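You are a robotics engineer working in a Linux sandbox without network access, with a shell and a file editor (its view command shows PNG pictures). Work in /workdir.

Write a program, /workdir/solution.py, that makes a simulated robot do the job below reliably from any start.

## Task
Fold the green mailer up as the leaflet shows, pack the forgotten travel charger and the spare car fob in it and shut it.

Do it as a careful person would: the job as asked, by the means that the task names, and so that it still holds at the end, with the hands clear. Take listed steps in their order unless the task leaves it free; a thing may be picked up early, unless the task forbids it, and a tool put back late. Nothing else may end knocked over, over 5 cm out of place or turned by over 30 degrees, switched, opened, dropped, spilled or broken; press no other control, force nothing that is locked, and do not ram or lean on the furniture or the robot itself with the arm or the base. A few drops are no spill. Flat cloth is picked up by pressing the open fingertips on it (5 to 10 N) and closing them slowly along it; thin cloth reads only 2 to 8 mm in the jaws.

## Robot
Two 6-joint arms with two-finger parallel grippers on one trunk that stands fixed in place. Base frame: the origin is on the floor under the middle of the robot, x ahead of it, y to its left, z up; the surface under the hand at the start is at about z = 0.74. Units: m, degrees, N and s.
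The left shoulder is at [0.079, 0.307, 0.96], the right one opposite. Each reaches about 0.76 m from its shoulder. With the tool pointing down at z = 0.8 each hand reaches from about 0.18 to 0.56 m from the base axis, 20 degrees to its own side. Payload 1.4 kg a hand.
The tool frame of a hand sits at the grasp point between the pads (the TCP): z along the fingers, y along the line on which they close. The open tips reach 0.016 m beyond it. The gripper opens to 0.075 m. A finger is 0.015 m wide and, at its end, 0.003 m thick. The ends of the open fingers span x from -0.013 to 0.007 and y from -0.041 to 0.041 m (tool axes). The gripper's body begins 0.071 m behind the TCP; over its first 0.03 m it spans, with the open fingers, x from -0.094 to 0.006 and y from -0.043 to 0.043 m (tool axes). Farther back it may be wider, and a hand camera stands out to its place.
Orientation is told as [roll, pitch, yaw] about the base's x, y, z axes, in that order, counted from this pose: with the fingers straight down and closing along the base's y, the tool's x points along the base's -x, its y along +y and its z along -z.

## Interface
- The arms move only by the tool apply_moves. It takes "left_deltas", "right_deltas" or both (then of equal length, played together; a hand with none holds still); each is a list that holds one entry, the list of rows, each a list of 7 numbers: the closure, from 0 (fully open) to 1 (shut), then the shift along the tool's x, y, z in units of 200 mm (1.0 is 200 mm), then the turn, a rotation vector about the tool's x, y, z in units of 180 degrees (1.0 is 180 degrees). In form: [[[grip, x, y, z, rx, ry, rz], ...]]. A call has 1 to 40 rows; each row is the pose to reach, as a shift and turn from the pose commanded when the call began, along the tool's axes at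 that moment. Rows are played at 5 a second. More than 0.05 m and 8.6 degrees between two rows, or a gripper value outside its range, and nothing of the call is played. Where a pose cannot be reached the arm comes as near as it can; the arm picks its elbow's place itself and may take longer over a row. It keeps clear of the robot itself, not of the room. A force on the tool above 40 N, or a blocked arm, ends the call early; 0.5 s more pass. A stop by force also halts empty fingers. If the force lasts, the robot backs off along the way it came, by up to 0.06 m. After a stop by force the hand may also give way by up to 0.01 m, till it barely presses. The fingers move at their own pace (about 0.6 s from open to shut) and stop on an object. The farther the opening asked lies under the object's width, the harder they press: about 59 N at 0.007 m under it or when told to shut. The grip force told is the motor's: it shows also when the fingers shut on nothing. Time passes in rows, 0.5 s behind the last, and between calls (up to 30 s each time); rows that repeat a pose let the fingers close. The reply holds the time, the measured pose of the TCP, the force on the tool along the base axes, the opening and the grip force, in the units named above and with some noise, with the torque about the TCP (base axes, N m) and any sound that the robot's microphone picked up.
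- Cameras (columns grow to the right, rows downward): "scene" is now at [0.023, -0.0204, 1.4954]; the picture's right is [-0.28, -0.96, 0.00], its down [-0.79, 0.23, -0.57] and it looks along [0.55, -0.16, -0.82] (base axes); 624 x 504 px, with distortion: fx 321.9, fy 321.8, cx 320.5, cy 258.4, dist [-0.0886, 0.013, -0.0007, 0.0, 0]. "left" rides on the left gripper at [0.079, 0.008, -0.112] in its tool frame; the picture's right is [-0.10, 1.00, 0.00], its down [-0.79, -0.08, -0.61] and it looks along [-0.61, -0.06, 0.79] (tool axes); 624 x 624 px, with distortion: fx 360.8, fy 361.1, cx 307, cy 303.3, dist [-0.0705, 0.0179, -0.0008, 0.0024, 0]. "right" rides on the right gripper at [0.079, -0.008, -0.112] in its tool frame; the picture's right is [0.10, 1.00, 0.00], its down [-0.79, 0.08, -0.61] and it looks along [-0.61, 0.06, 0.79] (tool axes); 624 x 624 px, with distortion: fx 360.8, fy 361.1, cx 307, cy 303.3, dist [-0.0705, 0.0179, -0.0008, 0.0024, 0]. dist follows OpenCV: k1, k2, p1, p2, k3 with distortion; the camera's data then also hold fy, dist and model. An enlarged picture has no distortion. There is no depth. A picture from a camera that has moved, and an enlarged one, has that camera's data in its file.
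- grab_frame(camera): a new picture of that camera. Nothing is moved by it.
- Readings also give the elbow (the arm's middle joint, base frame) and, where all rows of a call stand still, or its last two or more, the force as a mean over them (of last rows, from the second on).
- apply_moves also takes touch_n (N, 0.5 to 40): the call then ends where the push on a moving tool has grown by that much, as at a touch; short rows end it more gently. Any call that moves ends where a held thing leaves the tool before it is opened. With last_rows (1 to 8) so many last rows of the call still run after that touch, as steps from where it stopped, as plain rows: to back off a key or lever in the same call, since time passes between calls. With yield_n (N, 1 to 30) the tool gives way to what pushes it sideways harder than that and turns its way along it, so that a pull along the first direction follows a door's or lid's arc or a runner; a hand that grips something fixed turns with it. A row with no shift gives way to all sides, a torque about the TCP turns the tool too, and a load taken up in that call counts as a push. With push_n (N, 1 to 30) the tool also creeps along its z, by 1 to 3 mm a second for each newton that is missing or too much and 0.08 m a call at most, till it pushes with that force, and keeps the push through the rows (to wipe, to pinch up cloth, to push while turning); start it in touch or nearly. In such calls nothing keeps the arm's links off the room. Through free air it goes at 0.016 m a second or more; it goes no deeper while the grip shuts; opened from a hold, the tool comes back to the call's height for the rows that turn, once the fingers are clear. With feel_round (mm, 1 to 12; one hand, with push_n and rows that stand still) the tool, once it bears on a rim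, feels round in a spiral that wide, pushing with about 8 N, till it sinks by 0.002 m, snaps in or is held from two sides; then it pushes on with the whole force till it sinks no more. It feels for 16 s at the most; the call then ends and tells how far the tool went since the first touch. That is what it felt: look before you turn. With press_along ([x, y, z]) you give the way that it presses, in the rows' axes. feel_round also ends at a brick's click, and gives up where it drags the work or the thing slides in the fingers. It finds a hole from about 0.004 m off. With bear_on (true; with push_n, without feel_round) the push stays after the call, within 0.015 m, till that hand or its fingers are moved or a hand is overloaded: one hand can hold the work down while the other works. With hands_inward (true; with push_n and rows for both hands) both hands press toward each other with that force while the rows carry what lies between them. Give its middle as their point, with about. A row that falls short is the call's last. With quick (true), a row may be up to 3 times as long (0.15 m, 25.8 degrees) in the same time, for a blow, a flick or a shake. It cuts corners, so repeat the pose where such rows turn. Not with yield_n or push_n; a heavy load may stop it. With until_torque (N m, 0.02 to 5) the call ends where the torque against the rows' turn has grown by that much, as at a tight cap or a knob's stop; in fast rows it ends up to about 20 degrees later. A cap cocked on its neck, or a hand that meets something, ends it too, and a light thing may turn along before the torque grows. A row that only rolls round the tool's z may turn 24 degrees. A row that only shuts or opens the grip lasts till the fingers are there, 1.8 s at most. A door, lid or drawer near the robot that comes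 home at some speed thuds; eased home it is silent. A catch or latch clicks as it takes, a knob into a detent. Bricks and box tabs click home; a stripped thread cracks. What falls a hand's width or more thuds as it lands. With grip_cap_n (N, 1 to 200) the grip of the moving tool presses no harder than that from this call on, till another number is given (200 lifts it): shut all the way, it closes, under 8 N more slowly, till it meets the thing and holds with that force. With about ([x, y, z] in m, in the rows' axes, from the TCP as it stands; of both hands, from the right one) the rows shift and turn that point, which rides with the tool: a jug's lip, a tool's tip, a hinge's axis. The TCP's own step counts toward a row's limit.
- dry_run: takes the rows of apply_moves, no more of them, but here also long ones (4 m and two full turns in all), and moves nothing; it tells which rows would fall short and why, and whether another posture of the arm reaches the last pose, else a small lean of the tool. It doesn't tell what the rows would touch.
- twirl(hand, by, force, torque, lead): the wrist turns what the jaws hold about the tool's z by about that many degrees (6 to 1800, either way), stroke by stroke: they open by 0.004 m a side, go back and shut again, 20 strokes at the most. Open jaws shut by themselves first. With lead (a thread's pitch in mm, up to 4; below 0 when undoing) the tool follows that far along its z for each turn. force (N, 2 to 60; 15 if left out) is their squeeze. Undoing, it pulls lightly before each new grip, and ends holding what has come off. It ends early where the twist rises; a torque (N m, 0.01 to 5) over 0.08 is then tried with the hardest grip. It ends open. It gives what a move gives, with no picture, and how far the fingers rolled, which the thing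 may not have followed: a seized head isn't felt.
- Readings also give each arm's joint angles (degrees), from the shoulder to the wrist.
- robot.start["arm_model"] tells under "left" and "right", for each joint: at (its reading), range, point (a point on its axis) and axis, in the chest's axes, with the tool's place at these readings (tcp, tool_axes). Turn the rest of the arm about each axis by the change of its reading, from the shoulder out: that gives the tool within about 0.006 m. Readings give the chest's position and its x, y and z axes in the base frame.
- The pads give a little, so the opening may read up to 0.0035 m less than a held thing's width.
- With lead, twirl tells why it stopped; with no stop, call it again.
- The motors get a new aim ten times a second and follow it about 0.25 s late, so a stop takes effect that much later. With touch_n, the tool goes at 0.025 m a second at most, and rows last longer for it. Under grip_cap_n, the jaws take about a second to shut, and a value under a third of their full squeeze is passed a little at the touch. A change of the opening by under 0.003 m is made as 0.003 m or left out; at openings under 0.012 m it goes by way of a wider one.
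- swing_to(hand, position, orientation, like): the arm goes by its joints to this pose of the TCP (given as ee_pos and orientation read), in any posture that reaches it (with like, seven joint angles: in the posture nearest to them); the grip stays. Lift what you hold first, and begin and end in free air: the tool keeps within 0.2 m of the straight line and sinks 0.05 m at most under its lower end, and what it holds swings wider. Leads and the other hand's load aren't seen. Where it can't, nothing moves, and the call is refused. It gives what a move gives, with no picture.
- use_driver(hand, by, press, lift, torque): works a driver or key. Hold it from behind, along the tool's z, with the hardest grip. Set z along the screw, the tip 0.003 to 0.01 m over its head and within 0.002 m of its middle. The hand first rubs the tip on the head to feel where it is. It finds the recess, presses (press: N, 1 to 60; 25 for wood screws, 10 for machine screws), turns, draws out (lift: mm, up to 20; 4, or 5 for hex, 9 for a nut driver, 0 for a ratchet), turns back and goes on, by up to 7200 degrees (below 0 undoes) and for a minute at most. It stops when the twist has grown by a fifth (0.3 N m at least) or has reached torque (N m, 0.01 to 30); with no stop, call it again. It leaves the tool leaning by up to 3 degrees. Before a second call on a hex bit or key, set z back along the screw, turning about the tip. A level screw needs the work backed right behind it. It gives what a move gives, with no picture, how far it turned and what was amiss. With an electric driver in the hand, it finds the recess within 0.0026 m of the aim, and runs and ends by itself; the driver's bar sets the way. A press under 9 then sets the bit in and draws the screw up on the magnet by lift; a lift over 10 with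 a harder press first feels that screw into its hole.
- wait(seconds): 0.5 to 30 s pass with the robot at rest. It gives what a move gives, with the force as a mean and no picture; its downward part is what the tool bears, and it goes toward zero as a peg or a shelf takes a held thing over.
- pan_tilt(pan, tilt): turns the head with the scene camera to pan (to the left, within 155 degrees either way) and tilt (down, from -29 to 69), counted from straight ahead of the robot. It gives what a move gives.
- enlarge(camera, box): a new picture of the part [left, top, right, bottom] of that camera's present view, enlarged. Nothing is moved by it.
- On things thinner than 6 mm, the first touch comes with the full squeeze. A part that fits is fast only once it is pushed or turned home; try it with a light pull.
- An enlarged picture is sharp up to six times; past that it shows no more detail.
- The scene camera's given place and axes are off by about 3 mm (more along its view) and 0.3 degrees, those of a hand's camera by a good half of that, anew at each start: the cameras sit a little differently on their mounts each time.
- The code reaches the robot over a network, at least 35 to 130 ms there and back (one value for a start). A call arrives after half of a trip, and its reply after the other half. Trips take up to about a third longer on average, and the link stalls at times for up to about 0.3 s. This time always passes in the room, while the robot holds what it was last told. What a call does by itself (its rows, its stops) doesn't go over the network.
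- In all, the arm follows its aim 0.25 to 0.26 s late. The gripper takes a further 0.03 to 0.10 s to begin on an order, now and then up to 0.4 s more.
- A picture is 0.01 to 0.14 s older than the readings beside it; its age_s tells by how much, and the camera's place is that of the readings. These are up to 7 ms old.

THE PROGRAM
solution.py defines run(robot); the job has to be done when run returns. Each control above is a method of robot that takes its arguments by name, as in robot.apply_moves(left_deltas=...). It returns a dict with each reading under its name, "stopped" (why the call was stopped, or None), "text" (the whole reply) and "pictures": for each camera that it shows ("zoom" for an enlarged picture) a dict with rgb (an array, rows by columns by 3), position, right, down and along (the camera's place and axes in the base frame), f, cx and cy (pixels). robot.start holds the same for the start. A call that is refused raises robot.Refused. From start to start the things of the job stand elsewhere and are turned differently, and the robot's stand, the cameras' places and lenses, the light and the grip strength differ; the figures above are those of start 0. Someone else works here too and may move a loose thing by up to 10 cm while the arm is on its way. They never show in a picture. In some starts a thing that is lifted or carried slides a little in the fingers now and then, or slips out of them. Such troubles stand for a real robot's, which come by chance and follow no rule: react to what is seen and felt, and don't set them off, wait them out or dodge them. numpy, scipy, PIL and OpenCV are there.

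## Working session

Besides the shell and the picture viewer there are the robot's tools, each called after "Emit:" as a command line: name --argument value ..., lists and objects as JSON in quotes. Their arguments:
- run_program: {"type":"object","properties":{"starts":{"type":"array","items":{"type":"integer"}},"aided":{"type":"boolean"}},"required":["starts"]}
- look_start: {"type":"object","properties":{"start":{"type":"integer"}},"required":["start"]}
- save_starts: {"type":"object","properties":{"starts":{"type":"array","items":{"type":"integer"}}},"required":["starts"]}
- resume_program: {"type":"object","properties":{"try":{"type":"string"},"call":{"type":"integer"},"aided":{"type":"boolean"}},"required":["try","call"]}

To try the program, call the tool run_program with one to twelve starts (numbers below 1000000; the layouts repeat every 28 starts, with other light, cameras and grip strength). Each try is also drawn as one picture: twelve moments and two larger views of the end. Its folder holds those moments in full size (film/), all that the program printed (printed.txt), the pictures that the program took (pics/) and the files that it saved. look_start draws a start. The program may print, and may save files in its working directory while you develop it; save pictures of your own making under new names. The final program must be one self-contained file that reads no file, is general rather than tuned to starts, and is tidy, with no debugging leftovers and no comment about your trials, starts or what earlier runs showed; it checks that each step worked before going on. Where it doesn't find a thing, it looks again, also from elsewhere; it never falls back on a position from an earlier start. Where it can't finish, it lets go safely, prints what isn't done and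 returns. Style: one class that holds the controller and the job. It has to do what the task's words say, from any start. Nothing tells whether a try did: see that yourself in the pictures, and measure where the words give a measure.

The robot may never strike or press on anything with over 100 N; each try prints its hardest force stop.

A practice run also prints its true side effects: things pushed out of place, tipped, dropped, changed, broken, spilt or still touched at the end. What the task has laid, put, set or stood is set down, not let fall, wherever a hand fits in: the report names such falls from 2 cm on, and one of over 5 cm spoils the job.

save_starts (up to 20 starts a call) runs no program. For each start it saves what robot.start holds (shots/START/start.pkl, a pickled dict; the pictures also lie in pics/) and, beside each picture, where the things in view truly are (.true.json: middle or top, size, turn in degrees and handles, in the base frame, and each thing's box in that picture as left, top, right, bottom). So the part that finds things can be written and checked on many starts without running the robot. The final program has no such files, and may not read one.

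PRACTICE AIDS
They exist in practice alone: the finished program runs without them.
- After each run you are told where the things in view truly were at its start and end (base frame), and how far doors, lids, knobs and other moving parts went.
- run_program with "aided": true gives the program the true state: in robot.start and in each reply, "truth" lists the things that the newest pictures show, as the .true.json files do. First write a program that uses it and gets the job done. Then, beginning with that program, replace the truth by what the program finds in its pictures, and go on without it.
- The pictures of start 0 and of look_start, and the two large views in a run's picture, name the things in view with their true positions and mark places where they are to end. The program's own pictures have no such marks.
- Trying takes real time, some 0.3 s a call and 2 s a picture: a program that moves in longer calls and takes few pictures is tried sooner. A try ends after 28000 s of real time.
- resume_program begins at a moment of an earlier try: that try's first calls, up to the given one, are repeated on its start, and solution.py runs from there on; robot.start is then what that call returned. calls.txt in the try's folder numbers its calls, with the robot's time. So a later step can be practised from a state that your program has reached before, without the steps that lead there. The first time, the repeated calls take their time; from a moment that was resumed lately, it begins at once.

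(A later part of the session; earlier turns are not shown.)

Emit:
run_program --starts '[2017,2018,2019,2020,2022,2023,2024,2026,2027,2028,2029,2030]'

```text
start 2017: the program ran to its end; ended at 172 s after 246 calls; force stops 0; side effects: none; picture: runs/066_start2017/film.png
truly, at the start (base frame, m): green mailer middle [0.464, -0.056, 0.741], turned -115.0 degrees; forgotten travel charger middle [0.629, 0.214, 0.75], turned 74.0 degrees; green mailer inside top [0.468, -0.058, 0.743], turned -115.0 degrees; spare car fob middle [0.567, -0.364, 0.748], turned -41.0 degrees; green mailer right front ear middle [0.332, -0.125, 0.741], turned to -0.0 degrees (shut 90.0, open 0.0); green mailer right outer wall middle [0.408, -0.174, 0.741], turned to -0.0 degrees (shut 90.0, open 0.0); green mailer right wall top middle [0.393, -0.207, 0.741], turned to 0.0 degrees (shut 90.0, open 0.0); green mailer right inner wall middle [0.377, -0.24, 0.741], turned to 0.0 degrees (shut 90.0, open 0.0); green mailer right back ear middle [0.494, -0.202, 0.741], turned to 0.0 degrees (shut 90.0, open 0.0); green mailer front wall middle [0.382, -0.017, 0.741], turned to 0.0 degrees (shut 90.0, open 0.0); green mailer back wall middle [0.547, -0.096, 0.741], turned to -0.0 degrees (shut 90.0, open 0.0); green mailer right lid wing middle [0.58, -0.233, 0.741], turned to 0.0 degrees (shut 90.0, open 0.0); green mailer left front ear middle [0.434, 0.089, 0.741], turned to -0.0 degrees (shut 90.0, open 0.0); green mailer lid middle [0.627, -0.134, 0.741], turned to -0.0 degrees (shut 90.0, open 0.0); green mailer left outer wall middle [0.52, 0.061, 0.741], turned to -0.0 degrees (shut 90.0, open 0.0); green mailer left back ear middle [0.596, 0.012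, 0.741], turned to 0.0 degrees (shut 90.0, open 0.0)
truly, at the end (base frame, m): green mailer middle [0.464, -0.056, 0.741], turned -115.0 degrees; forgotten travel charger middle [0.666, 0.141, 0.75], turned 79.0 degrees; green mailer inside top [0.468, -0.058, 0.743], turned -115.0 degrees; spare car fob middle [0.567, -0.364, 0.748], turned -41.0 degrees; green mailer right inner wall middle [0.377, -0.24, 0.741], turned to 0.0 degrees (shut 90.0, open 0.0); green mailer right wall top middle [0.393, -0.207, 0.741], turned to 0.0 degrees (shut 90.0, open 0.0); green mailer right outer wall middle [0.408, -0.174, 0.741], turned to -0.0 degrees (shut 90.0, open 0.0); green mailer right back ear middle [0.494, -0.202, 0.741], turned to 0.0 degrees (shut 90.0, open 0.0); green mailer right front ear middle [0.332, -0.125, 0.741], turned to -0.0 degrees (shut 90.0, open 0.0); green mailer right lid wing middle [0.58, -0.233, 0.741], turned to 0.0 degrees (shut 90.0, open 0.0)
truly, parts that move: green mailer right front ear turns from 90 (shut) to 0 (open) degrees: -0 at the start, -0 to -0 on the way, -0 at the end; green mailer right outer wall turns from 90 (shut) to 0 (open) degrees: -0 at the start, -0 to -0 on the way, -0 at the end; green mailer right wall top turns from 90 (shut) to 0 (open) degrees: 0 at the start, 0 to 0 on the way, 0 at the end; green mailer right inner wall turns from 90 (shut) to 0 (open) degrees: 0 at the start, 0 to 0 on the way, 0 at the end; green mailer right back ear turns from 90 (shut) to 0 (open) degrees: 0 at the start, 0 to 0 on the way, 0 at the end; green mailer front wall turns from 90 (shut) to 0 (open) degrees: 0 at the start, 0 to 0 on the way, 0 at the end; green mailer back wall turns from 90 (shut) to 0 (open) degrees: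 -0 at the start, -0 to -0 on the way, -0 at the end; green mailer right lid wing turns from 90 (shut) to 0 (open) degrees: 0 at the start, 0 to 0 on the way, 0 at the end
clear the charger out of the way: the charger is no longer where it was seen
clear the charger out of the way: the jaws did not shut on the charger's sides
clear the charger out of the way: the jaws did not shut on the charger's sides
clear the charger out of the way: the jaws did not shut on the charger's sides
clear the charger out of the way: the jaws did not shut on the charger's sides
clear the charger out of the way: the jaws did not shut on the charger's sides
Not done: clear the charger out of the way and all after it (it did not work in several tries).

start 2018: the program ran to its end; ended at 653 s after 599 calls; force stops 0; side effects: none; picture: runs/066_start2018/film.png
truly, at the start (base frame, m): green mailer middle [0.442, -0.286, 0.741], turned 2.0 degrees; forgotten travel charger middle [0.364, 0.239, 0.75], turned -120.0 degrees; green mailer inside top [0.442, -0.282, 0.743], turned 2.0 degrees; spare car fob middle [0.404, -0.559, 0.748], turned 173.0 degrees; green mailer left front ear middle [0.327, -0.381, 0.741], turned to -0.0 degrees (shut 90.0, open 0.0); green mailer front wall middle [0.446, -0.377, 0.741], turned to 0.0 degrees (shut 90.0, open 0.0); green mailer left outer wall middle [0.312, -0.292, 0.741], turned to -0.0 degrees (shut 90.0, open 0.0); green mailer left wall top middle [0.275, -0.293, 0.741], turned to 0.0 degrees (shut 90.0, open 0.0); green mailer left inner wall middle [0.239, -0.295, 0.741], turned to 0.0 degrees (shut 90.0, open 0.0); green mailer left back ear middle [0.32, -0.201, 0.741], turned to 0.0 degrees (shut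 90.0, open 0.0); green mailer right front ear middle [0.564, -0.371, 0.741], turned to -0.0 degrees (shut 90.0, open 0.0); green mailer back wall middle [0.438, -0.195, 0.741], turned to -0.0 degrees (shut 90.0, open 0.0); green mailer right outer wall middle [0.572, -0.281, 0.741], turned to -0.0 degrees (shut 90.0, open 0.0); green mailer tuck flap middle [0.431, -0.02, 0.741], turned to -0.0 degrees (shut 90.0, open 0.0); green mailer left lid wing middle [0.325, -0.11, 0.741], turned to 0.0 degrees (shut 90.0, open 0.0); green mailer right wall top middle [0.609, -0.279, 0.741], turned to 0.0 degrees (shut 90.0, open 0.0)
truly, at the end (base frame, m): green mailer middle [0.394, -0.006, 0.741], turned -95.0 degrees; forgotten travel charger middle [0.398, 0.026, 0.753], turned 175.0 degrees; green mailer right wall top middle [0.386, -0.098, 0.809], turned to 90.0 degrees (shut 90.0, open 0.0); green mailer left wall top middle [0.401, 0.087, 0.809], turned to 89.8 degrees (shut 90.0, open 0.0); green mailer left front ear middle [0.369, 0.09, 0.774], turned to 89.5 degrees (shut 90.0, open 0.0); green mailer right front ear middle [0.354, -0.096, 0.774], turned to 89.5 degrees (shut 90.0, open 0.0); green mailer right outer wall middle [0.386, -0.102, 0.775], turned to 89.6 degrees (shut 90.0, open 0.0); green mailer left outer wall middle [0.401, 0.091, 0.775], turned to 89.6 degrees (shut 90.0, open 0.0); green mailer right inner wall middle [0.387, -0.095, 0.776], turned to 89.4 degrees (shut 90.0, open 0.0)
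truly, parts that move: green mailer left front ear turns from 90 (shut) to 0 (open) degrees: -0 at the start, -9.5 to 144.7 on the way, 89.5 at the end; green mailer front wall turns from 90 (shut) to 0 (open) degrees: 0 at the start, 0 to 139.6 on the way, 89.2 at the end; green mailer left outer wall turns from 90 (shut) to 0 (open) degrees: -0 at the start, -0 to 90.4 on the way, 89.6 at the end; green mailer left wall top turns from 90 (shut) to 0 (open) degrees: 0 at the start, 0 to 98.1 on the way, 89.8 at the end; green mailer left inner wall turns from 90 (shut) to 0 (open) degrees: 0 at the start, 0 to 110.6 on the way, 89.6 at the end; green mailer left back ear turns from 90 (shut) to 0 (open) degrees: 0 at the start, -6.6 to 160.2 on the way, 89.5 at the end; green mailer right front ear turns from 90 (shut) to 0 (open) degrees: -0 at the start, -9.5 to 146.9 on the way, 89.5 at the end; green mailer back wall turns from 90 (shut) to 0 (open) degrees: -0 at the start, -0 to 138.2 on the way, 91.1 at the end
clear the charger out of the way: the charger is no longer where it was seen
The mailer is folded, packed and shut.

start 2019: the program ran to its end; ended at 657 s after 580 calls; force stops 0; side effects: none; picture: runs/066_start2019/film.png
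truly, at the start (base frame, m): green mailer middle [0.445, -0.028, 0.741], turned -143.0 degrees; forgotten travel charger middle [0.351, 0.211, 0.75], turned -21.0 degrees; green mailer inside top [0.447, -0.031, 0.743], turned -143.0 degrees; spare car fob middle [0.343, -0.315, 0.748], turned -114.0 degrees; green mailer front wall middle [0.39, 0.045, 0.741], turned to 0.0 degrees (shut 90.0, open 0.0); green mailer right inner wall middle [0.283, -0.15, 0.741], turned to 0.0 degrees (shut 90.0, open 0.0); green mailer right back ear middle [0.404, -0.171, 0.741], turned to 0.0 degrees (shut 90.0, open 0.0); green mailer right wall top middle [0.312, -0.128, 0.741], turned to 0.0 degrees (shut 90.0, open 0.0); green mailer right outer wall middle [0.341, -0.106, 0.741], turned to -0.0 degrees (shut 90.0, open 0.0); green mailer right front ear middle [0.296, -0.027, 0.741], turned to -0.0 degrees (shut 90.0, open 0.0); green mailer right lid wing middle [0.466, -0.238, 0.741], turned to 0.0 degrees (shut 90.0, open 0.0); green mailer left front ear middle [0.486, 0.115, 0.741], turned to -0.0 degrees (shut 90.0, open 0.0); green mailer back wall middle [0.5, -0.101, 0.741], turned to -0.0 degrees (shut 90.0, open 0.0); green mailer lid middle [0.553, -0.172, 0.741], turned to -0.0 degrees (shut 90.0, open 0.0); green mailer left outer wall middle [0.549, 0.05, 0.741], turned to -0.0 degrees (shut 90.0, open 0.0); green mailer left wall top middle [0.578, 0.072, 0.741], turned to 0.0 degrees (shut 90.0, open 0.0)
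truly, at the end (base frame, m): green mailer middle [0.393, -0.013, 0.741], turned -95.0 degrees; forgotten travel charger middle [0.393, 0.02, 0.753], turned -5.0 degrees; green mailer right wall top middle [0.385, -0.106, 0.809], turned to 90.3 degrees (shut 90.0, open 0.0); green mailer right outer wall middle [0.384, -0.109, 0.775], turned to 89.6 degrees (shut 90.0, open 0.0); green mailer right front ear middle [0.352, -0.103, 0.774], turned to 89.5 degrees (shut 90.0, open 0.0); green mailer right inner wall middle [0.385, -0.102, 0.776], turned to 89.1 degrees (shut 90.0, open 0.0); green mailer left wall top middle [0.401, 0.08, 0.809], turned to 89.7 degrees (shut 90.0, open 0.0); green mailer right lid wing middle [0.386, -0.097, 0.781], turned to 92.3 degrees (shut 90.0, open 0.0); green mailer left front ear middle [0.369, 0.082, 0.774], turned to 89.5 degrees (shut 90.0, open 0.0)
truly, parts that move: green mailer front wall turns from 90 (shut) to 0 (open) degrees: 0 at the start, 0 to 139.1 on the way, 89.2 at the end; green mailer right inner wall turns from 90 (shut) to 0 (open) degrees: 0 at the start, -0.1 to 111.4 on the way, 89.1 at the end; green mailer right back ear turns from 90 (shut) to 0 (open) degrees: 0 at the start, -5.6 to 156.8 on the way, 89.5 at the end; green mailer right wall top turns from 90 (shut) to 0 (open) degrees: 0 at the start, -0.1 to 99 on the way, 90.3 at the end; green mailer right outer wall turns from 90 (shut) to 0 (open) degrees: -0 at the start, -0 to 90.4 on the way, 89.6 at the end; green mailer right front ear turns from 90 (shut) to 0 (open) degrees: -0 at the start, -8.4 to 148.6 on the way, 89.5 at the end; green mailer right lid wing turns from 90 (shut) to 0 (open) degrees: 0 at the start, 0 to 158.8 on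 the way, 92.3 at the end; green mailer left front ear turns from 90 (shut) to 0 (open) degrees: -0 at the start, -8.4 to 147 on the way, 89.5 at the end
The mailer is folded, packed and shut.

start 2020: the program ran to its end; ended at 721 s after 610 calls; force stops 0; side effects: none; picture: runs/066_start2020/film.png
truly, at the start (base frame, m): green mailer middle [0.38, -0.023, 0.741], turned -94.0 degrees; forgotten travel charger middle [0.517, 0.191, 0.75], turned -83.0 degrees; green mailer inside top [0.384, -0.023, 0.743], turned -94.0 degrees; spare car fob middle [0.415, -0.405, 0.748], turned -149.0 degrees; green mailer right front ear middle [0.283, -0.136, 0.741], turned to -0.0 degrees (shut 90.0, open 0.0); green mailer right outer wall middle [0.372, -0.153, 0.741], turned to -0.0 degrees (shut 90.0, open 0.0); green mailer right wall top middle [0.37, -0.19, 0.741], turned to 0.0 degrees (shut 90.0, open 0.0); green mailer right inner wall middle [0.367, -0.226, 0.741], turned to 0.0 degrees (shut 90.0, open 0.0); green mailer front wall middle [0.29, -0.017, 0.741], turned to 0.0 degrees (shut 90.0, open 0.0); green mailer right back ear middle [0.462, -0.147, 0.741], turned to 0.0 degrees (shut 90.0, open 0.0); green mailer back wall middle [0.471, -0.029, 0.741], turned to -0.0 degrees (shut 90.0, open 0.0); green mailer left front ear middle [0.298, 0.101, 0.741], turned to -0.0 degrees (shut 90.0, open 0.0); green mailer right lid wing middle [0.553, -0.144, 0.741], turned to 0.0 degrees (shut 90.0, open 0.0); green mailer left inner wall middle [0.393, 0.18, 0.741], turned to 0.0 degrees (shut 90.0, open 0.0); green mailer left outer wall middle [0.388, 0.107, 0.741], turned to -0.0 degrees (shut 90.0, open 0.0); green mailer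 lid middle [0.56, -0.035, 0.741], turned to -0.0 degrees (shut 90.0, open 0.0)
truly, at the end (base frame, m): green mailer middle [0.401, -0.003, 0.741], turned -96.0 degrees; forgotten travel charger middle [0.406, 0.028, 0.753], turned -6.0 degrees; green mailer right wall top middle [0.391, -0.096, 0.809], turned to 90.1 degrees (shut 90.0, open 0.0); green mailer left wall top middle [0.411, 0.09, 0.809], turned to 90.1 degrees (shut 90.0, open 0.0); green mailer left front ear middle [0.379, 0.093, 0.774], turned to 89.5 degrees (shut 90.0, open 0.0); green mailer right outer wall middle [0.391, -0.099, 0.775], turned to 89.6 degrees (shut 90.0, open 0.0); green mailer right front ear middle [0.359, -0.092, 0.774], turned to 89.5 degrees (shut 90.0, open 0.0); green mailer left outer wall middle [0.411, 0.093, 0.775], turned to 89.6 degrees (shut 90.0, open 0.0); green mailer right inner wall middle [0.391, -0.092, 0.776], turned to 89.3 degrees (shut 90.0, open 0.0)
truly, parts that move: green mailer right front ear turns from 90 (shut) to 0 (open) degrees: -0 at the start, -10.8 to 148.5 on the way, 89.5 at the end; green mailer right outer wall turns from 90 (shut) to 0 (open) degrees: -0 at the start, -0 to 90.4 on the way, 89.6 at the end; green mailer right wall top turns from 90 (shut) to 0 (open) degrees: 0 at the start, 0 to 98.2 on the way, 90.1 at the end; green mailer right inner wall turns from 90 (shut) to 0 (open) degrees: 0 at the start, 0 to 108.5 on the way, 89.3 at the end; green mailer front wall turns from 90 (shut) to 0 (open) degrees: 0 at the start, -0.1 to 140.2 on the way, 89.3 at the end; green mailer right back ear turns from 90 (shut) to 0 (open) degrees: 0 at the start, -8 to 159.9 on the way, 89.5 at the end; green mailer back wall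 turns from 90 (shut) to 0 (open) degrees: -0 at the start, -0 to 138.9 on the way, 91.1 at the end; green mailer left front ear turns from 90 (shut) to 0 (open) degrees: -0 at the start, -10.8 to 147 on the way, 89.5 at the end
The mailer is folded, packed and shut.

start 2022: the program ran to its end; ended at 688 s after 603 calls; force stops 0; side effects: none; picture: runs/066_start2022/film.png
truly, at the start (base frame, m): green mailer middle [0.35, -0.047, 0.741], turned -65.0 degrees; forgotten travel charger middle [0.349, 0.271, 0.75], turned -80.0 degrees; green mailer inside top [0.353, -0.045, 0.743], turned -65.0 degrees; spare car fob middle [0.49, -0.38, 0.748], turned 46.0 degrees; green mailer left outer wall middle [0.296, 0.071, 0.741], turned to -0.0 degrees (shut 90.0, open 0.0); green mailer left wall top middle [0.28, 0.105, 0.741], turned to 0.0 degrees (shut 90.0, open 0.0); green mailer left back ear middle [0.382, 0.098, 0.741], turned to 0.0 degrees (shut 90.0, open 0.0); green mailer left inner wall middle [0.265, 0.138, 0.741], turned to 0.0 degrees (shut 90.0, open 0.0); green mailer left front ear middle [0.219, 0.023, 0.741], turned to -0.0 degrees (shut 90.0, open 0.0); green mailer back wall middle [0.433, -0.009, 0.741], turned to -0.0 degrees (shut 90.0, open 0.0); green mailer left lid wing middle [0.468, 0.128, 0.741], turned to 0.0 degrees (shut 90.0, open 0.0); green mailer front wall middle [0.267, -0.085, 0.741], turned to 0.0 degrees (shut 90.0, open 0.0); green mailer lid middle [0.514, 0.028, 0.741], turned to -0.0 degrees (shut 90.0, open 0.0); green mailer right back ear middle [0.481, -0.117, 0.741], turned to 0.0 degrees (shut 90.0, open 0.0); green mailer right outer wall middle [0.404, -0.165, 0.741],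 turned to -0.0 degrees (shut 90.0, open 0.0); green mailer tuck flap middle [0.592, 0.064, 0.741], turned to -0.0 degrees (shut 90.0, open 0.0)
truly, at the end (base frame, m): green mailer middle [0.397, 0.0, 0.741], turned -94.0 degrees; forgotten travel charger middle [0.401, 0.031, 0.753], turned -4.0 degrees; green mailer right wall top middle [0.39, -0.093, 0.809], turned to 89.7 degrees (shut 90.0, open 0.0); green mailer left wall top middle [0.404, 0.092, 0.809], turned to 90.1 degrees (shut 90.0, open 0.0); green mailer left front ear middle [0.371, 0.095, 0.774], turned to 89.5 degrees (shut 90.0, open 0.0); green mailer right front ear middle [0.358, -0.091, 0.774], turned to 89.5 degrees (shut 90.0, open 0.0); green mailer right outer wall middle [0.39, -0.097, 0.775], turned to 89.6 degrees (shut 90.0, open 0.0); green mailer left outer wall middle [0.404, 0.096, 0.775], turned to 89.6 degrees (shut 90.0, open 0.0)
truly, parts that move: green mailer left outer wall turns from 90 (shut) to 0 (open) degrees: -0 at the start, -0 to 90.4 on the way, 89.6 at the end; green mailer left wall top turns from 90 (shut) to 0 (open) degrees: 0 at the start, 0 to 98.2 on the way, 90.1 at the end; green mailer left back ear turns from 90 (shut) to 0 (open) degrees: 0 at the start, -8.1 to 160.4 on the way, 89.5 at the end; green mailer left inner wall turns from 90 (shut) to 0 (open) degrees: 0 at the start, 0 to 105.2 on the way, 89.3 at the end; green mailer left front ear turns from 90 (shut) to 0 (open) degrees: -0 at the start, -11.8 to 149.7 on the way, 89.5 at the end; green mailer back wall turns from 90 (shut) to 0 (open) degrees: -0 at the start, -0.1 to 138.9 on the way, 91.1 at the end; green mailer left lid wing turns from 90 (shut) to 0 (open) degrees: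 0 at the start, 0 to 161.7 on the way, 94.1 at the end; green mailer front wall turns from 90 (shut) to 0 (open) degrees: 0 at the start, 0 to 140.7 on the way, 89.2 at the end
The mailer is folded, packed and shut.

start 2023: the program ran to its end; ended at 632 s after 562 calls; force stops 0; side effects: none; picture: runs/066_start2023/film.png
truly, at the start (base frame, m): green mailer middle [0.368, -0.037, 0.741], turned -80.0 degrees; forgotten travel charger middle [0.396, 0.297, 0.75], turned 69.0 degrees; green mailer inside top [0.372, -0.036, 0.743], turned -80.0 degrees; spare car fob middle [0.586, -0.313, 0.748], turned 134.0 degrees; green mailer left inner wall middle [0.331, 0.163, 0.741], turned to 0.0 degrees (shut 90.0, open 0.0); green mailer left wall top middle [0.338, 0.127, 0.741], turned to 0.0 degrees (shut 90.0, open 0.0); green mailer left outer wall middle [0.345, 0.091, 0.741], turned to -0.0 degrees (shut 90.0, open 0.0); green mailer left back ear middle [0.435, 0.096, 0.741], turned to 0.0 degrees (shut 90.0, open 0.0); green mailer left front ear middle [0.258, 0.064, 0.741], turned to -0.0 degrees (shut 90.0, open 0.0); green mailer left lid wing middle [0.526, 0.104, 0.741], turned to 0.0 degrees (shut 90.0, open 0.0); green mailer back wall middle [0.458, -0.02, 0.741], turned to -0.0 degrees (shut 90.0, open 0.0); green mailer front wall middle [0.279, -0.053, 0.741], turned to 0.0 degrees (shut 90.0, open 0.0); green mailer lid middle [0.546, -0.004, 0.741], turned to -0.0 degrees (shut 90.0, open 0.0); green mailer tuck flap middle [0.63, 0.012, 0.741], turned to -0.0 degrees (shut 90.0, open 0.0); green mailer right back ear middle [0.478, -0.137, 0.741], turned to 0.0 degrees (shut 90.0, open 0.0); green mailer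 right inner wall middle [0.405, -0.236, 0.741], turned to 0.0 degrees (shut 90.0, open 0.0)
truly, at the end (base frame, m): green mailer middle [0.412, 0.001, 0.741], turned -95.0 degrees; forgotten travel charger middle [0.418, 0.032, 0.753], turned -5.0 degrees; green mailer right wall top middle [0.404, -0.092, 0.809], turned to 90.1 degrees (shut 90.0, open 0.0); green mailer left wall top middle [0.419, 0.094, 0.809], turned to 90.0 degrees (shut 90.0, open 0.0); green mailer left front ear middle [0.387, 0.097, 0.774], turned to 89.5 degrees (shut 90.0, open 0.0); green mailer right front ear middle [0.372, -0.089, 0.774], turned to 89.5 degrees (shut 90.0, open 0.0); green mailer right outer wall middle [0.404, -0.095, 0.775], turned to 89.6 degrees (shut 90.0, open 0.0); green mailer left outer wall middle [0.42, 0.097, 0.775], turned to 89.6 degrees (shut 90.0, open 0.0)
truly, parts that move: green mailer left inner wall turns from 90 (shut) to 0 (open) degrees: 0 at the start, -0.1 to 107.7 on the way, 89.4 at the end; green mailer left wall top turns from 90 (shut) to 0 (open) degrees: 0 at the start, -0.1 to 99 on the way, 90 at the end; green mailer left outer wall turns from 90 (shut) to 0 (open) degrees: -0 at the start, -0 to 90.4 on the way, 89.6 at the end; green mailer left back ear turns from 90 (shut) to 0 (open) degrees: 0 at the start, -8.1 to 161.1 on the way, 89.5 at the end; green mailer left front ear turns from 90 (shut) to 0 (open) degrees: -0 at the start, -9.3 to 149.5 on the way, 89.5 at the end; green mailer left lid wing turns from 90 (shut) to 0 (open) degrees: 0 at the start, 0 to 163.6 on the way, 95.1 at the end; green mailer back wall turns from 90 (shut) to 0 (open) degrees: -0 at the start, -0 to 138.9 on the way, 91.1 at the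 end; green mailer front wall turns from 90 (shut) to 0 (open) degrees: 0 at the start, 0 to 139.5 on the way, 89.2 at the end
The mailer is folded, packed and shut.

start 2024: the program ran to its end; ended at 645 s after 591 calls; force stops 0; side effects: none; picture: runs/066_start2024/film.png
truly, at the start (base frame, m): green mailer middle [0.495, 0.032, 0.741], turned -128.0 degrees; forgotten travel charger middle [0.497, 0.375, 0.75], turned 22.0 degrees; green mailer inside top [0.499, 0.029, 0.743], turned -128.0 degrees; spare car fob middle [0.503, -0.245, 0.748], turned 44.0 degrees; green mailer right inner wall middle [0.369, -0.128, 0.741], turned to 0.0 degrees (shut 90.0, open 0.0); green mailer right lid wing middle [0.569, -0.167, 0.741], turned to 0.0 degrees (shut 90.0, open 0.0)
truly, at the end (base frame, m): green mailer middle [0.399, 0.002, 0.741], turned -94.0 degrees; forgotten travel charger middle [0.401, 0.037, 0.753], turned -4.0 degrees; green mailer right wall top middle [0.394, -0.091, 0.809], turned to 89.8 degrees (shut 90.0, open 0.0); green mailer right front ear middle [0.361, -0.089, 0.774], turned to 89.5 degrees (shut 90.0, open 0.0); green mailer right outer wall middle [0.393, -0.095, 0.775], turned to 89.6 degrees (shut 90.0, open 0.0); green mailer left wall top middle [0.405, 0.095, 0.809], turned to 89.6 degrees (shut 90.0, open 0.0); green mailer left front ear middle [0.373, 0.097, 0.774], turned to 89.5 degrees (shut 90.0, open 0.0); green mailer right inner wall middle [0.394, -0.087, 0.776], turned to 89.6 degrees (shut 90.0, open 0.0); green mailer right lid wing middle [0.395, -0.081, 0.781], turned to 93.8 degrees (shut 90.0, open 0.0); green mailer left outer wall middle [0.405, 0.098, 0.775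], turned to 89.6 degrees (shut 90.0, open 0.0)
truly, parts that move: green mailer right inner wall turns from 90 (shut) to 0 (open) degrees: 0 at the start, 0 to 108.1 on the way, 89.6 at the end; green mailer right lid wing turns from 90 (shut) to 0 (open) degrees: 0 at the start, 0 to 161.9 on the way, 93.8 at the end; green mailer left front ear turns from 90 (shut) to 0 (open) degrees: -0 at the start, -7.2 to 144.9 on the way, 89.5 at the end; green mailer right wall top turns from 90 (shut) to 0 (open) degrees: -0 at the start, -0 to 98.6 on the way, 89.8 at the end; green mailer right outer wall turns from 90 (shut) to 0 (open) degrees: -0 at the start, -0.6 to 90.4 on the way, 89.6 at the end; green mailer front wall turns from 90 (shut) to 0 (open) degrees: 0 at the start, 0 to 138.5 on the way, 89.3 at the end; green mailer right back ear turns from 90 (shut) to 0 (open) degrees: 0 at the start, -5.1 to 158.2 on the way, 89.5 at the end; green mailer right front ear turns from 90 (shut) to 0 (open) degrees: -0 at the start, -7.2 to 149.9 on the way, 89.5 at the end
The mailer is folded, packed and shut.

start 2026: the program ran to its end; ended at 683 s after 588 calls; force stops 0; side effects: none; picture: runs/066_start2026/film.png
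truly, at the start (base frame, m): green mailer middle [0.489, 0.017, 0.741], turned 27.0 degrees; forgotten travel charger middle [0.493, 0.335, 0.75], turned 0.0 degrees; green mailer inside top [0.487, 0.021, 0.743], turned 27.0 degrees; spare car fob middle [0.575, -0.195, 0.748], turned -44.0 degrees; green mailer tuck flap middle [0.366, 0.253, 0.741], turned to -0.0 degrees (shut 90.0, open 0.0); green mailer lid middle [0.406, 0.177, 0.741], turned to -0.0 degrees (shut 90.0, open 0.0); green mailer left lid wing middle [0.308, 0.127, 0.741], turned to 0.0 degrees (shut 90.0, open 0.0); green mailer right lid wing middle [0.503, 0.228, 0.741], turned to 0.0 degrees (shut 90.0, open 0.0)
truly, at the end (base frame, m): green mailer middle [0.409, -0.007, 0.741], turned -95.0 degrees; forgotten travel charger middle [0.411, 0.026, 0.753], turned -5.0 degrees; green mailer right wall top middle [0.402, -0.099, 0.809], turned to 89.6 degrees (shut 90.0, open 0.0); green mailer left wall top middle [0.417, 0.086, 0.809], turned to 90.1 degrees (shut 90.0, open 0.0); green mailer right front ear middle [0.37, -0.097, 0.774], turned to 89.5 degrees (shut 90.0, open 0.0); green mailer left front ear middle [0.385, 0.089, 0.774], turned to 89.5 degrees (shut 90.0, open 0.0); green mailer right outer wall middle [0.401, -0.103, 0.775], turned to 89.6 degrees (shut 90.0, open 0.0)
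truly, parts that move: green mailer tuck flap turns from 90 (shut) to 0 (open) degrees: -0 at the start, -0 to 115.1 on the way, 88.4 at the end; green mailer lid turns from 90 (shut) to 0 (open) degrees: -0 at the start, -2.4 to 91.3 on the way, 91.3 at the end; green mailer left lid wing turns from 90 (shut) to 0 (open) degrees: 0 at the start, 0 to 164 on the way, 95.4 at the end; green mailer right lid wing turns from 90 (shut) to 0 (open) degrees: 0 at the start, 0 to 167.1 on the way, 97.6 at the end; green mailer left front ear turns from 90 (shut) to 0 (open) degrees: -0 at the start, -8.1 to 148.1 on the way, 89.5 at the end; green mailer left wall top turns from 90 (shut) to 0 (open) degrees: -0 at the start, -0 to 98.3 on the way, 90.1 at the end; green mailer left outer wall turns from 90 (shut) to 0 (open) degrees: -0 at the start, -0.6 to 90.4 on the way, 89.6 at the end; green mailer left inner wall turns from 90 (shut) to 0 (open) degrees: -0 at the start, -0 to 100.8 on the way, 89.3 at the end
The mailer is folded, packed and shut.

start 2027: the program ran to its end; ended at 730 s after 609 calls; force stops 0; side effects: none; picture: runs/066_start2027/film.png
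truly, at the start (base frame, m): green mailer middle [0.439, -0.16, 0.741], turned -8.0 degrees; forgotten travel charger middle [0.406, 0.252, 0.75], turned 158.0 degrees; green mailer inside top [0.439, -0.156, 0.743], turned -8.0 degrees; spare car fob middle [0.465, -0.537, 0.748], turned -128.0 degrees; green mailer tuck flap middle [0.476, 0.103, 0.741], turned to -0.0 degrees (shut 90.0, open 0.0); green mailer left front ear middle [0.309, -0.233, 0.741], turned to -0.0 degrees (shut 90.0, open 0.0); green mailer left lid wing middle [0.355, 0.034, 0.741], turned to 0.0 degrees (shut 90.0, open 0.0); green mailer front wall middle [0.426, -0.25, 0.741], turned to 0.0 degrees (shut 90.0, open 0.0)
truly, at the end (base frame, m): green mailer middle [0.409, -0.005, 0.741], turned -93.0 degrees; forgotten travel charger middle [0.411, 0.027, 0.753], turned 176.0 degrees; green mailer right wall top middle [0.403, -0.098, 0.809], turned to 90.1 degrees (shut 90.0, open 0.0); green mailer right front ear middle [0.371, -0.096, 0.774], turned to 89.5 degrees (shut 90.0, open 0.0); green mailer left wall top middle [0.414, 0.088, 0.809], turned to 90.3 degrees (shut 90.0, open 0.0); green mailer right outer wall middle [0.403, -0.102, 0.775], turned to 89.6 degrees (shut 90.0, open 0.0); green mailer left front ear middle [0.382, 0.09, 0.774], turned to 89.5 degrees (shut 90.0, open 0.0); green mailer right inner wall middle [0.404, -0.095, 0.776], turned to 89.3 degrees (shut 90.0, open 0.0)
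truly, parts that move: green mailer tuck flap turns from 90 (shut) to 0 (open) degrees: -0 at the start, -0 to 115 on the way, 88.4 at the end; green mailer left front ear turns from 90 (shut) to 0 (open) degrees: -0 at the start, -8.9 to 145.5 on the way, 89.5 at the end; green mailer left lid wing turns from 90 (shut) to 0 (open) degrees: 0 at the start, 0 to 162.1 on the way, 94.3 at the end; green mailer front wall turns from 90 (shut) to 0 (open) degrees: 0 at the start, 0 to 139.3 on the way, 89.2 at the end; green mailer right front ear turns from 90 (shut) to 0 (open) degrees: -0 at the start, -8.9 to 145.8 on the way, 89.5 at the end; green mailer left outer wall turns from 90 (shut) to 0 (open) degrees: -0 at the start, -0.1 to 90.4 on the way, 89.6 at the end; green mailer left wall top turns from 90 (shut) to 0 (open) degrees: -0 at the start, -0 to 98.6 on the way, 90.3 at the end; green mailer left inner wall turns from 90 (shut) to 0 (open) degrees: -0 at the start, -0 to 105.3 on the way, 89.1 at the end
The mailer is folded, packed and shut.

start 2028: the program ran to its end; ended at 644 s after 558 calls; force stops 0; side effects: none; picture: runs/066_start2028/film.png
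truly, at the start (base frame, m): green mailer middle [0.409, -0.007, 0.741], turned -144.0 degrees; forgotten travel charger middle [0.509, 0.227, 0.75], turned -105.0 degrees; green mailer inside top [0.412, -0.011, 0.743], turned -144.0 degrees; spare car fob middle [0.37, -0.562, 0.748], turned 93.0 degrees; green mailer right front ear middle [0.261, -0.006, 0.741], turned to -0.0 degrees (shut 90.0, open 0.0); green mailer front wall middle [0.355, 0.066, 0.741], turned to 0.0 degrees (shut 90.0, open 0.0); green mailer right outer wall middle [0.305, -0.085, 0.741], turned to -0.0 degrees (shut 90.0, open 0.0); green mailer right wall top middle [0.275, -0.107, 0.741], turned to -0.0 degrees (shut 90.0, open 0.0); green mailer right inner wall middle [0.246, -0.128, 0.741], turned to 0.0 degrees (shut 90.0, open 0.0); green mailer left front ear middle [0.451, 0.135, 0.741], turned to -0.0 degrees (shut 90.0, open 0.0); green mailer right back ear middle [0.367, -0.15, 0.741], turned to 0.0 degrees (shut 90.0, open 0.0); green mailer back wall middle [0.463, -0.081, 0.741], turned to -0.0 degrees (shut 90.0, open 0.0); green mailer left outer wall middle [0.514, 0.07, 0.741], turned to -0.0 degrees (shut 90.0, open 0.0); green mailer left wall top middle [0.543, 0.092, 0.741], turned to 0.0 degrees (shut 90.0, open 0.0); green mailer left back ear middle [0.558, -0.009, 0.741], turned to 0.0 degrees (shut 90.0, open 0.0); green mailer left inner wall middle [0.573, 0.113, 0.741], turned to 0.0 degrees (shut 90.0, open 0.0)
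truly, at the end (base frame, m): green mailer middle [0.395, -0.004, 0.741], turned -95.0 degrees; forgotten travel charger middle [0.403, 0.027, 0.753], turned 175.0 degrees; green mailer right wall top middle [0.387, -0.096, 0.809], turned to 90.2 degrees (shut 90.0, open 0.0); green mailer right outer wall middle [0.387, -0.1, 0.775], turned to 89.6 degrees (shut 90.0, open 0.0); green mailer right front ear middle [0.355, -0.094, 0.774], turned to 89.5 degrees (shut 90.0, open 0.0); green mailer left wall top middle [0.402, 0.089, 0.809], turned to 89.8 degrees (shut 90.0, open 0.0); green mailer left front ear middle [0.37, 0.092, 0.774], turned to 89.5 degrees (shut 90.0, open 0.0); green mailer right inner wall middle [0.388, -0.093, 0.776], turned to 89.2 degrees (shut 90.0, open 0.0)
truly, parts that move: green mailer right front ear turns from 90 (shut) to 0 (open) degrees: -0 at the start, -6.9 to 148.7 on the way, 89.5 at the end; green mailer front wall turns from 90 (shut) to 0 (open) degrees: 0 at the start, 0 to 138.3 on the way, 89.2 at the end; green mailer right outer wall turns from 90 (shut) to 0 (open) degrees: -0 at the start, -0 to 90.4 on the way, 89.6 at the end; green mailer right wall top turns from 90 (shut) to 0 (open) degrees: -0 at the start, -0.1 to 98.7 on the way, 90.2 at the end; green mailer right inner wall turns from 90 (shut) to 0 (open) degrees: 0 at the start, 0 to 104 on the way, 89.2 at the end; green mailer left front ear turns from 90 (shut) to 0 (open) degrees: -0 at the start, -6.9 to 144.7 on the way, 89.5 at the end; green mailer right back ear turns from 90 (shut) to 0 (open) degrees: 0 at the start, -6.4 to 160.1 on the way, 89.5 at the end; green mailer back wall turns from 90 (shut) to 0 (open) degrees: -0 at the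 start, -0 to 138.1 on the way, 91.1 at the end
The mailer is folded, packed and shut.

start 2029: the program ran to its end; ended at 654 s after 597 calls; force stops 0; side effects: none; picture: runs/066_start2029/film.png
truly, at the start (base frame, m): green mailer middle [0.448, 0.016, 0.741], turned -12.0 degrees; forgotten travel charger middle [0.268, 0.414, 0.75], turned -12.0 degrees; green mailer inside top [0.449, 0.02, 0.743], turned -12.0 degrees; spare car fob middle [0.528, -0.344, 0.748], turned -66.0 degrees; green mailer left back ear middle [0.35, 0.128, 0.741], turned to 0.0 degrees (shut 90.0, open 0.0); green mailer left lid wing middle [0.377, 0.215, 0.741], turned to 0.0 degrees (shut 90.0, open 0.0); green mailer left wall top middle [0.284, 0.05, 0.741], turned to 0.0 degrees (shut 90.0, open 0.0); green mailer left front ear middle [0.314, -0.048, 0.741], turned to -0.0 degrees (shut 90.0, open 0.0); green mailer left inner wall middle [0.249, 0.057, 0.741], turned to 0.0 degrees (shut 90.0, open 0.0); green mailer left outer wall middle [0.321, 0.043, 0.741], turned to -0.0 degrees (shut 90.0, open 0.0); green mailer front wall middle [0.43, -0.073, 0.741], turned to 0.0 degrees (shut 90.0, open 0.0); green mailer back wall middle [0.466, 0.106, 0.741], turned to -0.0 degrees (shut 90.0, open 0.0); green mailer lid middle [0.484, 0.193, 0.741], turned to -0.0 degrees (shut 90.0, open 0.0); green mailer tuck flap middle [0.502, 0.277, 0.741], turned to -0.0 degrees (shut 90.0, open 0.0); green mailer right front ear middle [0.546, -0.096, 0.741], turned to -0.0 degrees (shut 90.0, open 0.0); green mailer right lid wing middle [0.592, 0.171, 0.741], turned to 0.0 degrees (shut 90.0, open 0.0)
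truly, at the end (base frame, m): green mailer middle [0.398, 0.008, 0.741], turned -95.0 degrees; forgotten travel charger middle [0.403, 0.042, 0.753], turned -4.0 degrees; green mailer left wall top middle [0.406, 0.101, 0.809], turned to 90.2 degrees (shut 90.0, open 0.0); green mailer left front ear middle [0.374, 0.103, 0.774], turned to 89.5 degrees (shut 90.0, open 0.0); green mailer right wall top middle [0.39, -0.085, 0.809], turned to 89.3 degrees (shut 90.0, open 0.0); green mailer left outer wall middle [0.407, 0.104, 0.775], turned to 89.6 degrees (shut 90.0, open 0.0); green mailer right outer wall middle [0.39, -0.088, 0.775], turned to 89.6 degrees (shut 90.0, open 0.0); green mailer right front ear middle [0.358, -0.082, 0.774], turned to 89.5 degrees (shut 90.0, open 0.0)
truly, parts that move: green mailer left back ear turns from 90 (shut) to 0 (open) degrees: 0 at the start, -9.3 to 161.5 on the way, 89.5 at the end; green mailer left lid wing turns from 90 (shut) to 0 (open) degrees: 0 at the start, 0 to 160.8 on the way, 93.9 at the end; green mailer left wall top turns from 90 (shut) to 0 (open) degrees: 0 at the start, 0 to 98.3 on the way, 90.2 at the end; green mailer left front ear turns from 90 (shut) to 0 (open) degrees: -0 at the start, -8.6 to 146.1 on the way, 89.5 at the end; green mailer left inner wall turns from 90 (shut) to 0 (open) degrees: 0 at the start, 0 to 103.1 on the way, 89.2 at the end; green mailer left outer wall turns from 90 (shut) to 0 (open) degrees: -0 at the start, -0 to 90.4 on the way, 89.6 at the end; green mailer front wall turns from 90 (shut) to 0 (open) degrees: 0 at the start, 0 to 139.2 on the way, 89.3 at the end; green mailer back wall turns from 90 (shut) to 0 (open) degrees: -0 at the start, -0 to 139.5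 on the way, 91.1 at the end
The mailer is folded, packed and shut.

start 2030: the program ran to its end; ended at 687 s after 589 calls; force stops 0; side effects: none; picture: runs/066_start2030/film.png
truly, at the start (base frame, m): green mailer middle [0.467, -0.071, 0.741], turned -103.0 degrees; forgotten travel charger middle [0.533, 0.368, 0.75], turned 134.0 degrees; green mailer inside top [0.471, -0.072, 0.743], turned -103.0 degrees; spare car fob middle [0.59, -0.334, 0.748], turned -120.0 degrees; green mailer right inner wall middle [0.421, -0.268, 0.741], turned to 0.0 degrees (shut 90.0, open 0.0); green mailer right wall top middle [0.429, -0.233, 0.741], turned to 0.0 degrees (shut 90.0, open 0.0); green mailer right outer wall middle [0.437, -0.197, 0.741], turned to -0.0 degrees (shut 90.0, open 0.0); green mailer right front ear middle [0.353, -0.165, 0.741], turned to -0.0 degrees (shut 90.0, open 0.0)
truly, at the end (base frame, m): green mailer middle [0.411, -0.004, 0.741], turned -94.0 degrees; forgotten travel charger middle [0.414, 0.027, 0.753], turned 176.0 degrees; green mailer right wall top middle [0.404, -0.097, 0.809], turned to 90.3 degrees (shut 90.0, open 0.0); green mailer right front ear middle [0.371, -0.094, 0.774], turned to 89.5 degrees (shut 90.0, open 0.0); green mailer right outer wall middle [0.403, -0.1, 0.775], turned to 89.6 degrees (shut 90.0, open 0.0); green mailer left wall top middle [0.418, 0.089, 0.809], turned to 89.5 degrees (shut 90.0, open 0.0); green mailer right inner wall middle [0.404, -0.093, 0.775], turned to 89.1 degrees (shut 90.0, open 0.0); green mailer left front ear middle [0.385, 0.092, 0.774], turned to 89.5 degrees (shut 90.0, open 0.0)
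truly, parts that move: green mailer right inner wall turns from 90 (shut) to 0 (open) degrees: 0 at the start, 0 to 106.2 on the way, 89.1 at the end; green mailer right wall top turns from 90 (shut) to 0 (open) degrees: 0 at the start, 0 to 98.1 on the way, 90.3 at the end; green mailer right outer wall turns from 90 (shut) to 0 (open) degrees: -0 at the start, -0.6 to 90.4 on the way, 89.6 at the end; green mailer right front ear turns from 90 (shut) to 0 (open) degrees: -0 at the start, -8.6 to 144.8 on the way, 89.5 at the end; green mailer right back ear turns from 90 (shut) to 0 (open) degrees: 0 at the start, -6.6 to 160.4 on the way, 89.5 at the end; green mailer left front ear turns from 90 (shut) to 0 (open) degrees: -0 at the start, -8.6 to 144.1 on the way, 89.5 at the end; green mailer left outer wall turns from 90 (shut) to 0 (open) degrees: -0 at the start, -0 to 91.3 on the way, 89.6 at the end; green mailer front wall turns from 90 (shut) to 0 (open) degrees: 0 at the start, 0 to 139.2 on the way, 89.3 at the end
The mailer is folded, packed and shut.
```

```bash
cd /workdir; d=runs/066_start2017; ls $d $d/pics | grep -v json | tr '\n' ' '; sed -n 30,95p $d/calls.txt | cut -c1-150
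```

```text
runs/066_start2017: calls.txt film film.png pics printed.txt solution.py  runs/066_start2017/pics: 000_left.png 000_right.png 000_scene.png 004_scene.png 005_scene.png 006_zoom.png 009_left.png 010_right.png 014_left.png 015_right.png 019_left.png 020_right.png 024_left.png 025_right.png 029_left.png 030_right.png 033_zoom.png 034_zoom.png 037_scene.png 038_zoom.png 045_left.png 049_left.png 068_zoom.png 071_scene.png 072_zoom.png 080_left.png 083_left.png 107_zoom.png 110_scene.png 111_zoom.png 119_left.png 122_left.png 146_zoom.png 149_scene.png 150_zoom.png 158_left.png 161_left.png 184_zoom.png 187_scene.png 188_zoom.png 195_left.png 199_left.png 221_zoom.png 224_scene.png 225_zoom.png 232_left.png 235_left.png 258_zoom.png 30 29.6 s enlarge
31 29.8 s dry_run
32 31.6 s apply_moves
33 31.6 s grab_frame
34 31.8 s enlarge
35 32.7 s dry_run
36 32.8 s dry_run
37 32.9 s dry_run
38 32.9 s dry_run
39 33.0 s dry_run
40 36.1 s apply_moves
41 36.2 s grab_frame
42 36.3 s dry_run
43 37.7 s apply_moves
44 37.8 s grab_frame
45 37.8 s dry_run
46 38.8 s apply_moves
47 38.9 s dry_run
48 40.0 s apply_moves
49 40.1 s dry_run
50 41.3 s apply_moves
51 41.3 s dry_run
52 43.5 s apply_moves
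53 43.7 s dry_run
54 45.3 s apply_moves
55 46.8 s swing_to
56 46.8 s dry_run
57 47.8 s apply_moves
58 47.8 s dry_run
59 49.0 s apply_moves
60 49.9 s swing_to
61 50.0 s enlarge
62 50.3 s dry_run
63 51.4 s apply_moves
64 51.5 s grab_frame
65 51.6 s enlarge
66 53.1 s dry_run
67 53.1 s dry_run
68 53.2 s dry_run
69 53.3 s dry_run
70 53.4 s dry_run
71 56.5 s apply_moves
72 56.6 s grab_frame
73 56.9 s dry_run
74 58.3 s apply_moves
75 58.4 s grab_frame
76 58.5 s dry_run
77 59.7 s apply_moves
78 59.7 s dry_run
79 61.1 s apply_moves
80 61.2 s dry_run
81 62.1 s apply_moves
82 62.2 s dry_run
83 63.6 s apply_moves
84 63.6 s dry_run
85 64.8 s apply_moves
86 64.8 s dry_run
87 67.4 s apply_moves
88 67.5 s dry_run
89 68.8 s apply_moves
90 69.9 s swing_to
91 70.0 s dry_run
92 70.9 s apply_moves
93 71.0 s dry_run
94 72.1 s apply_moves
95 72.9 s swing_to
```

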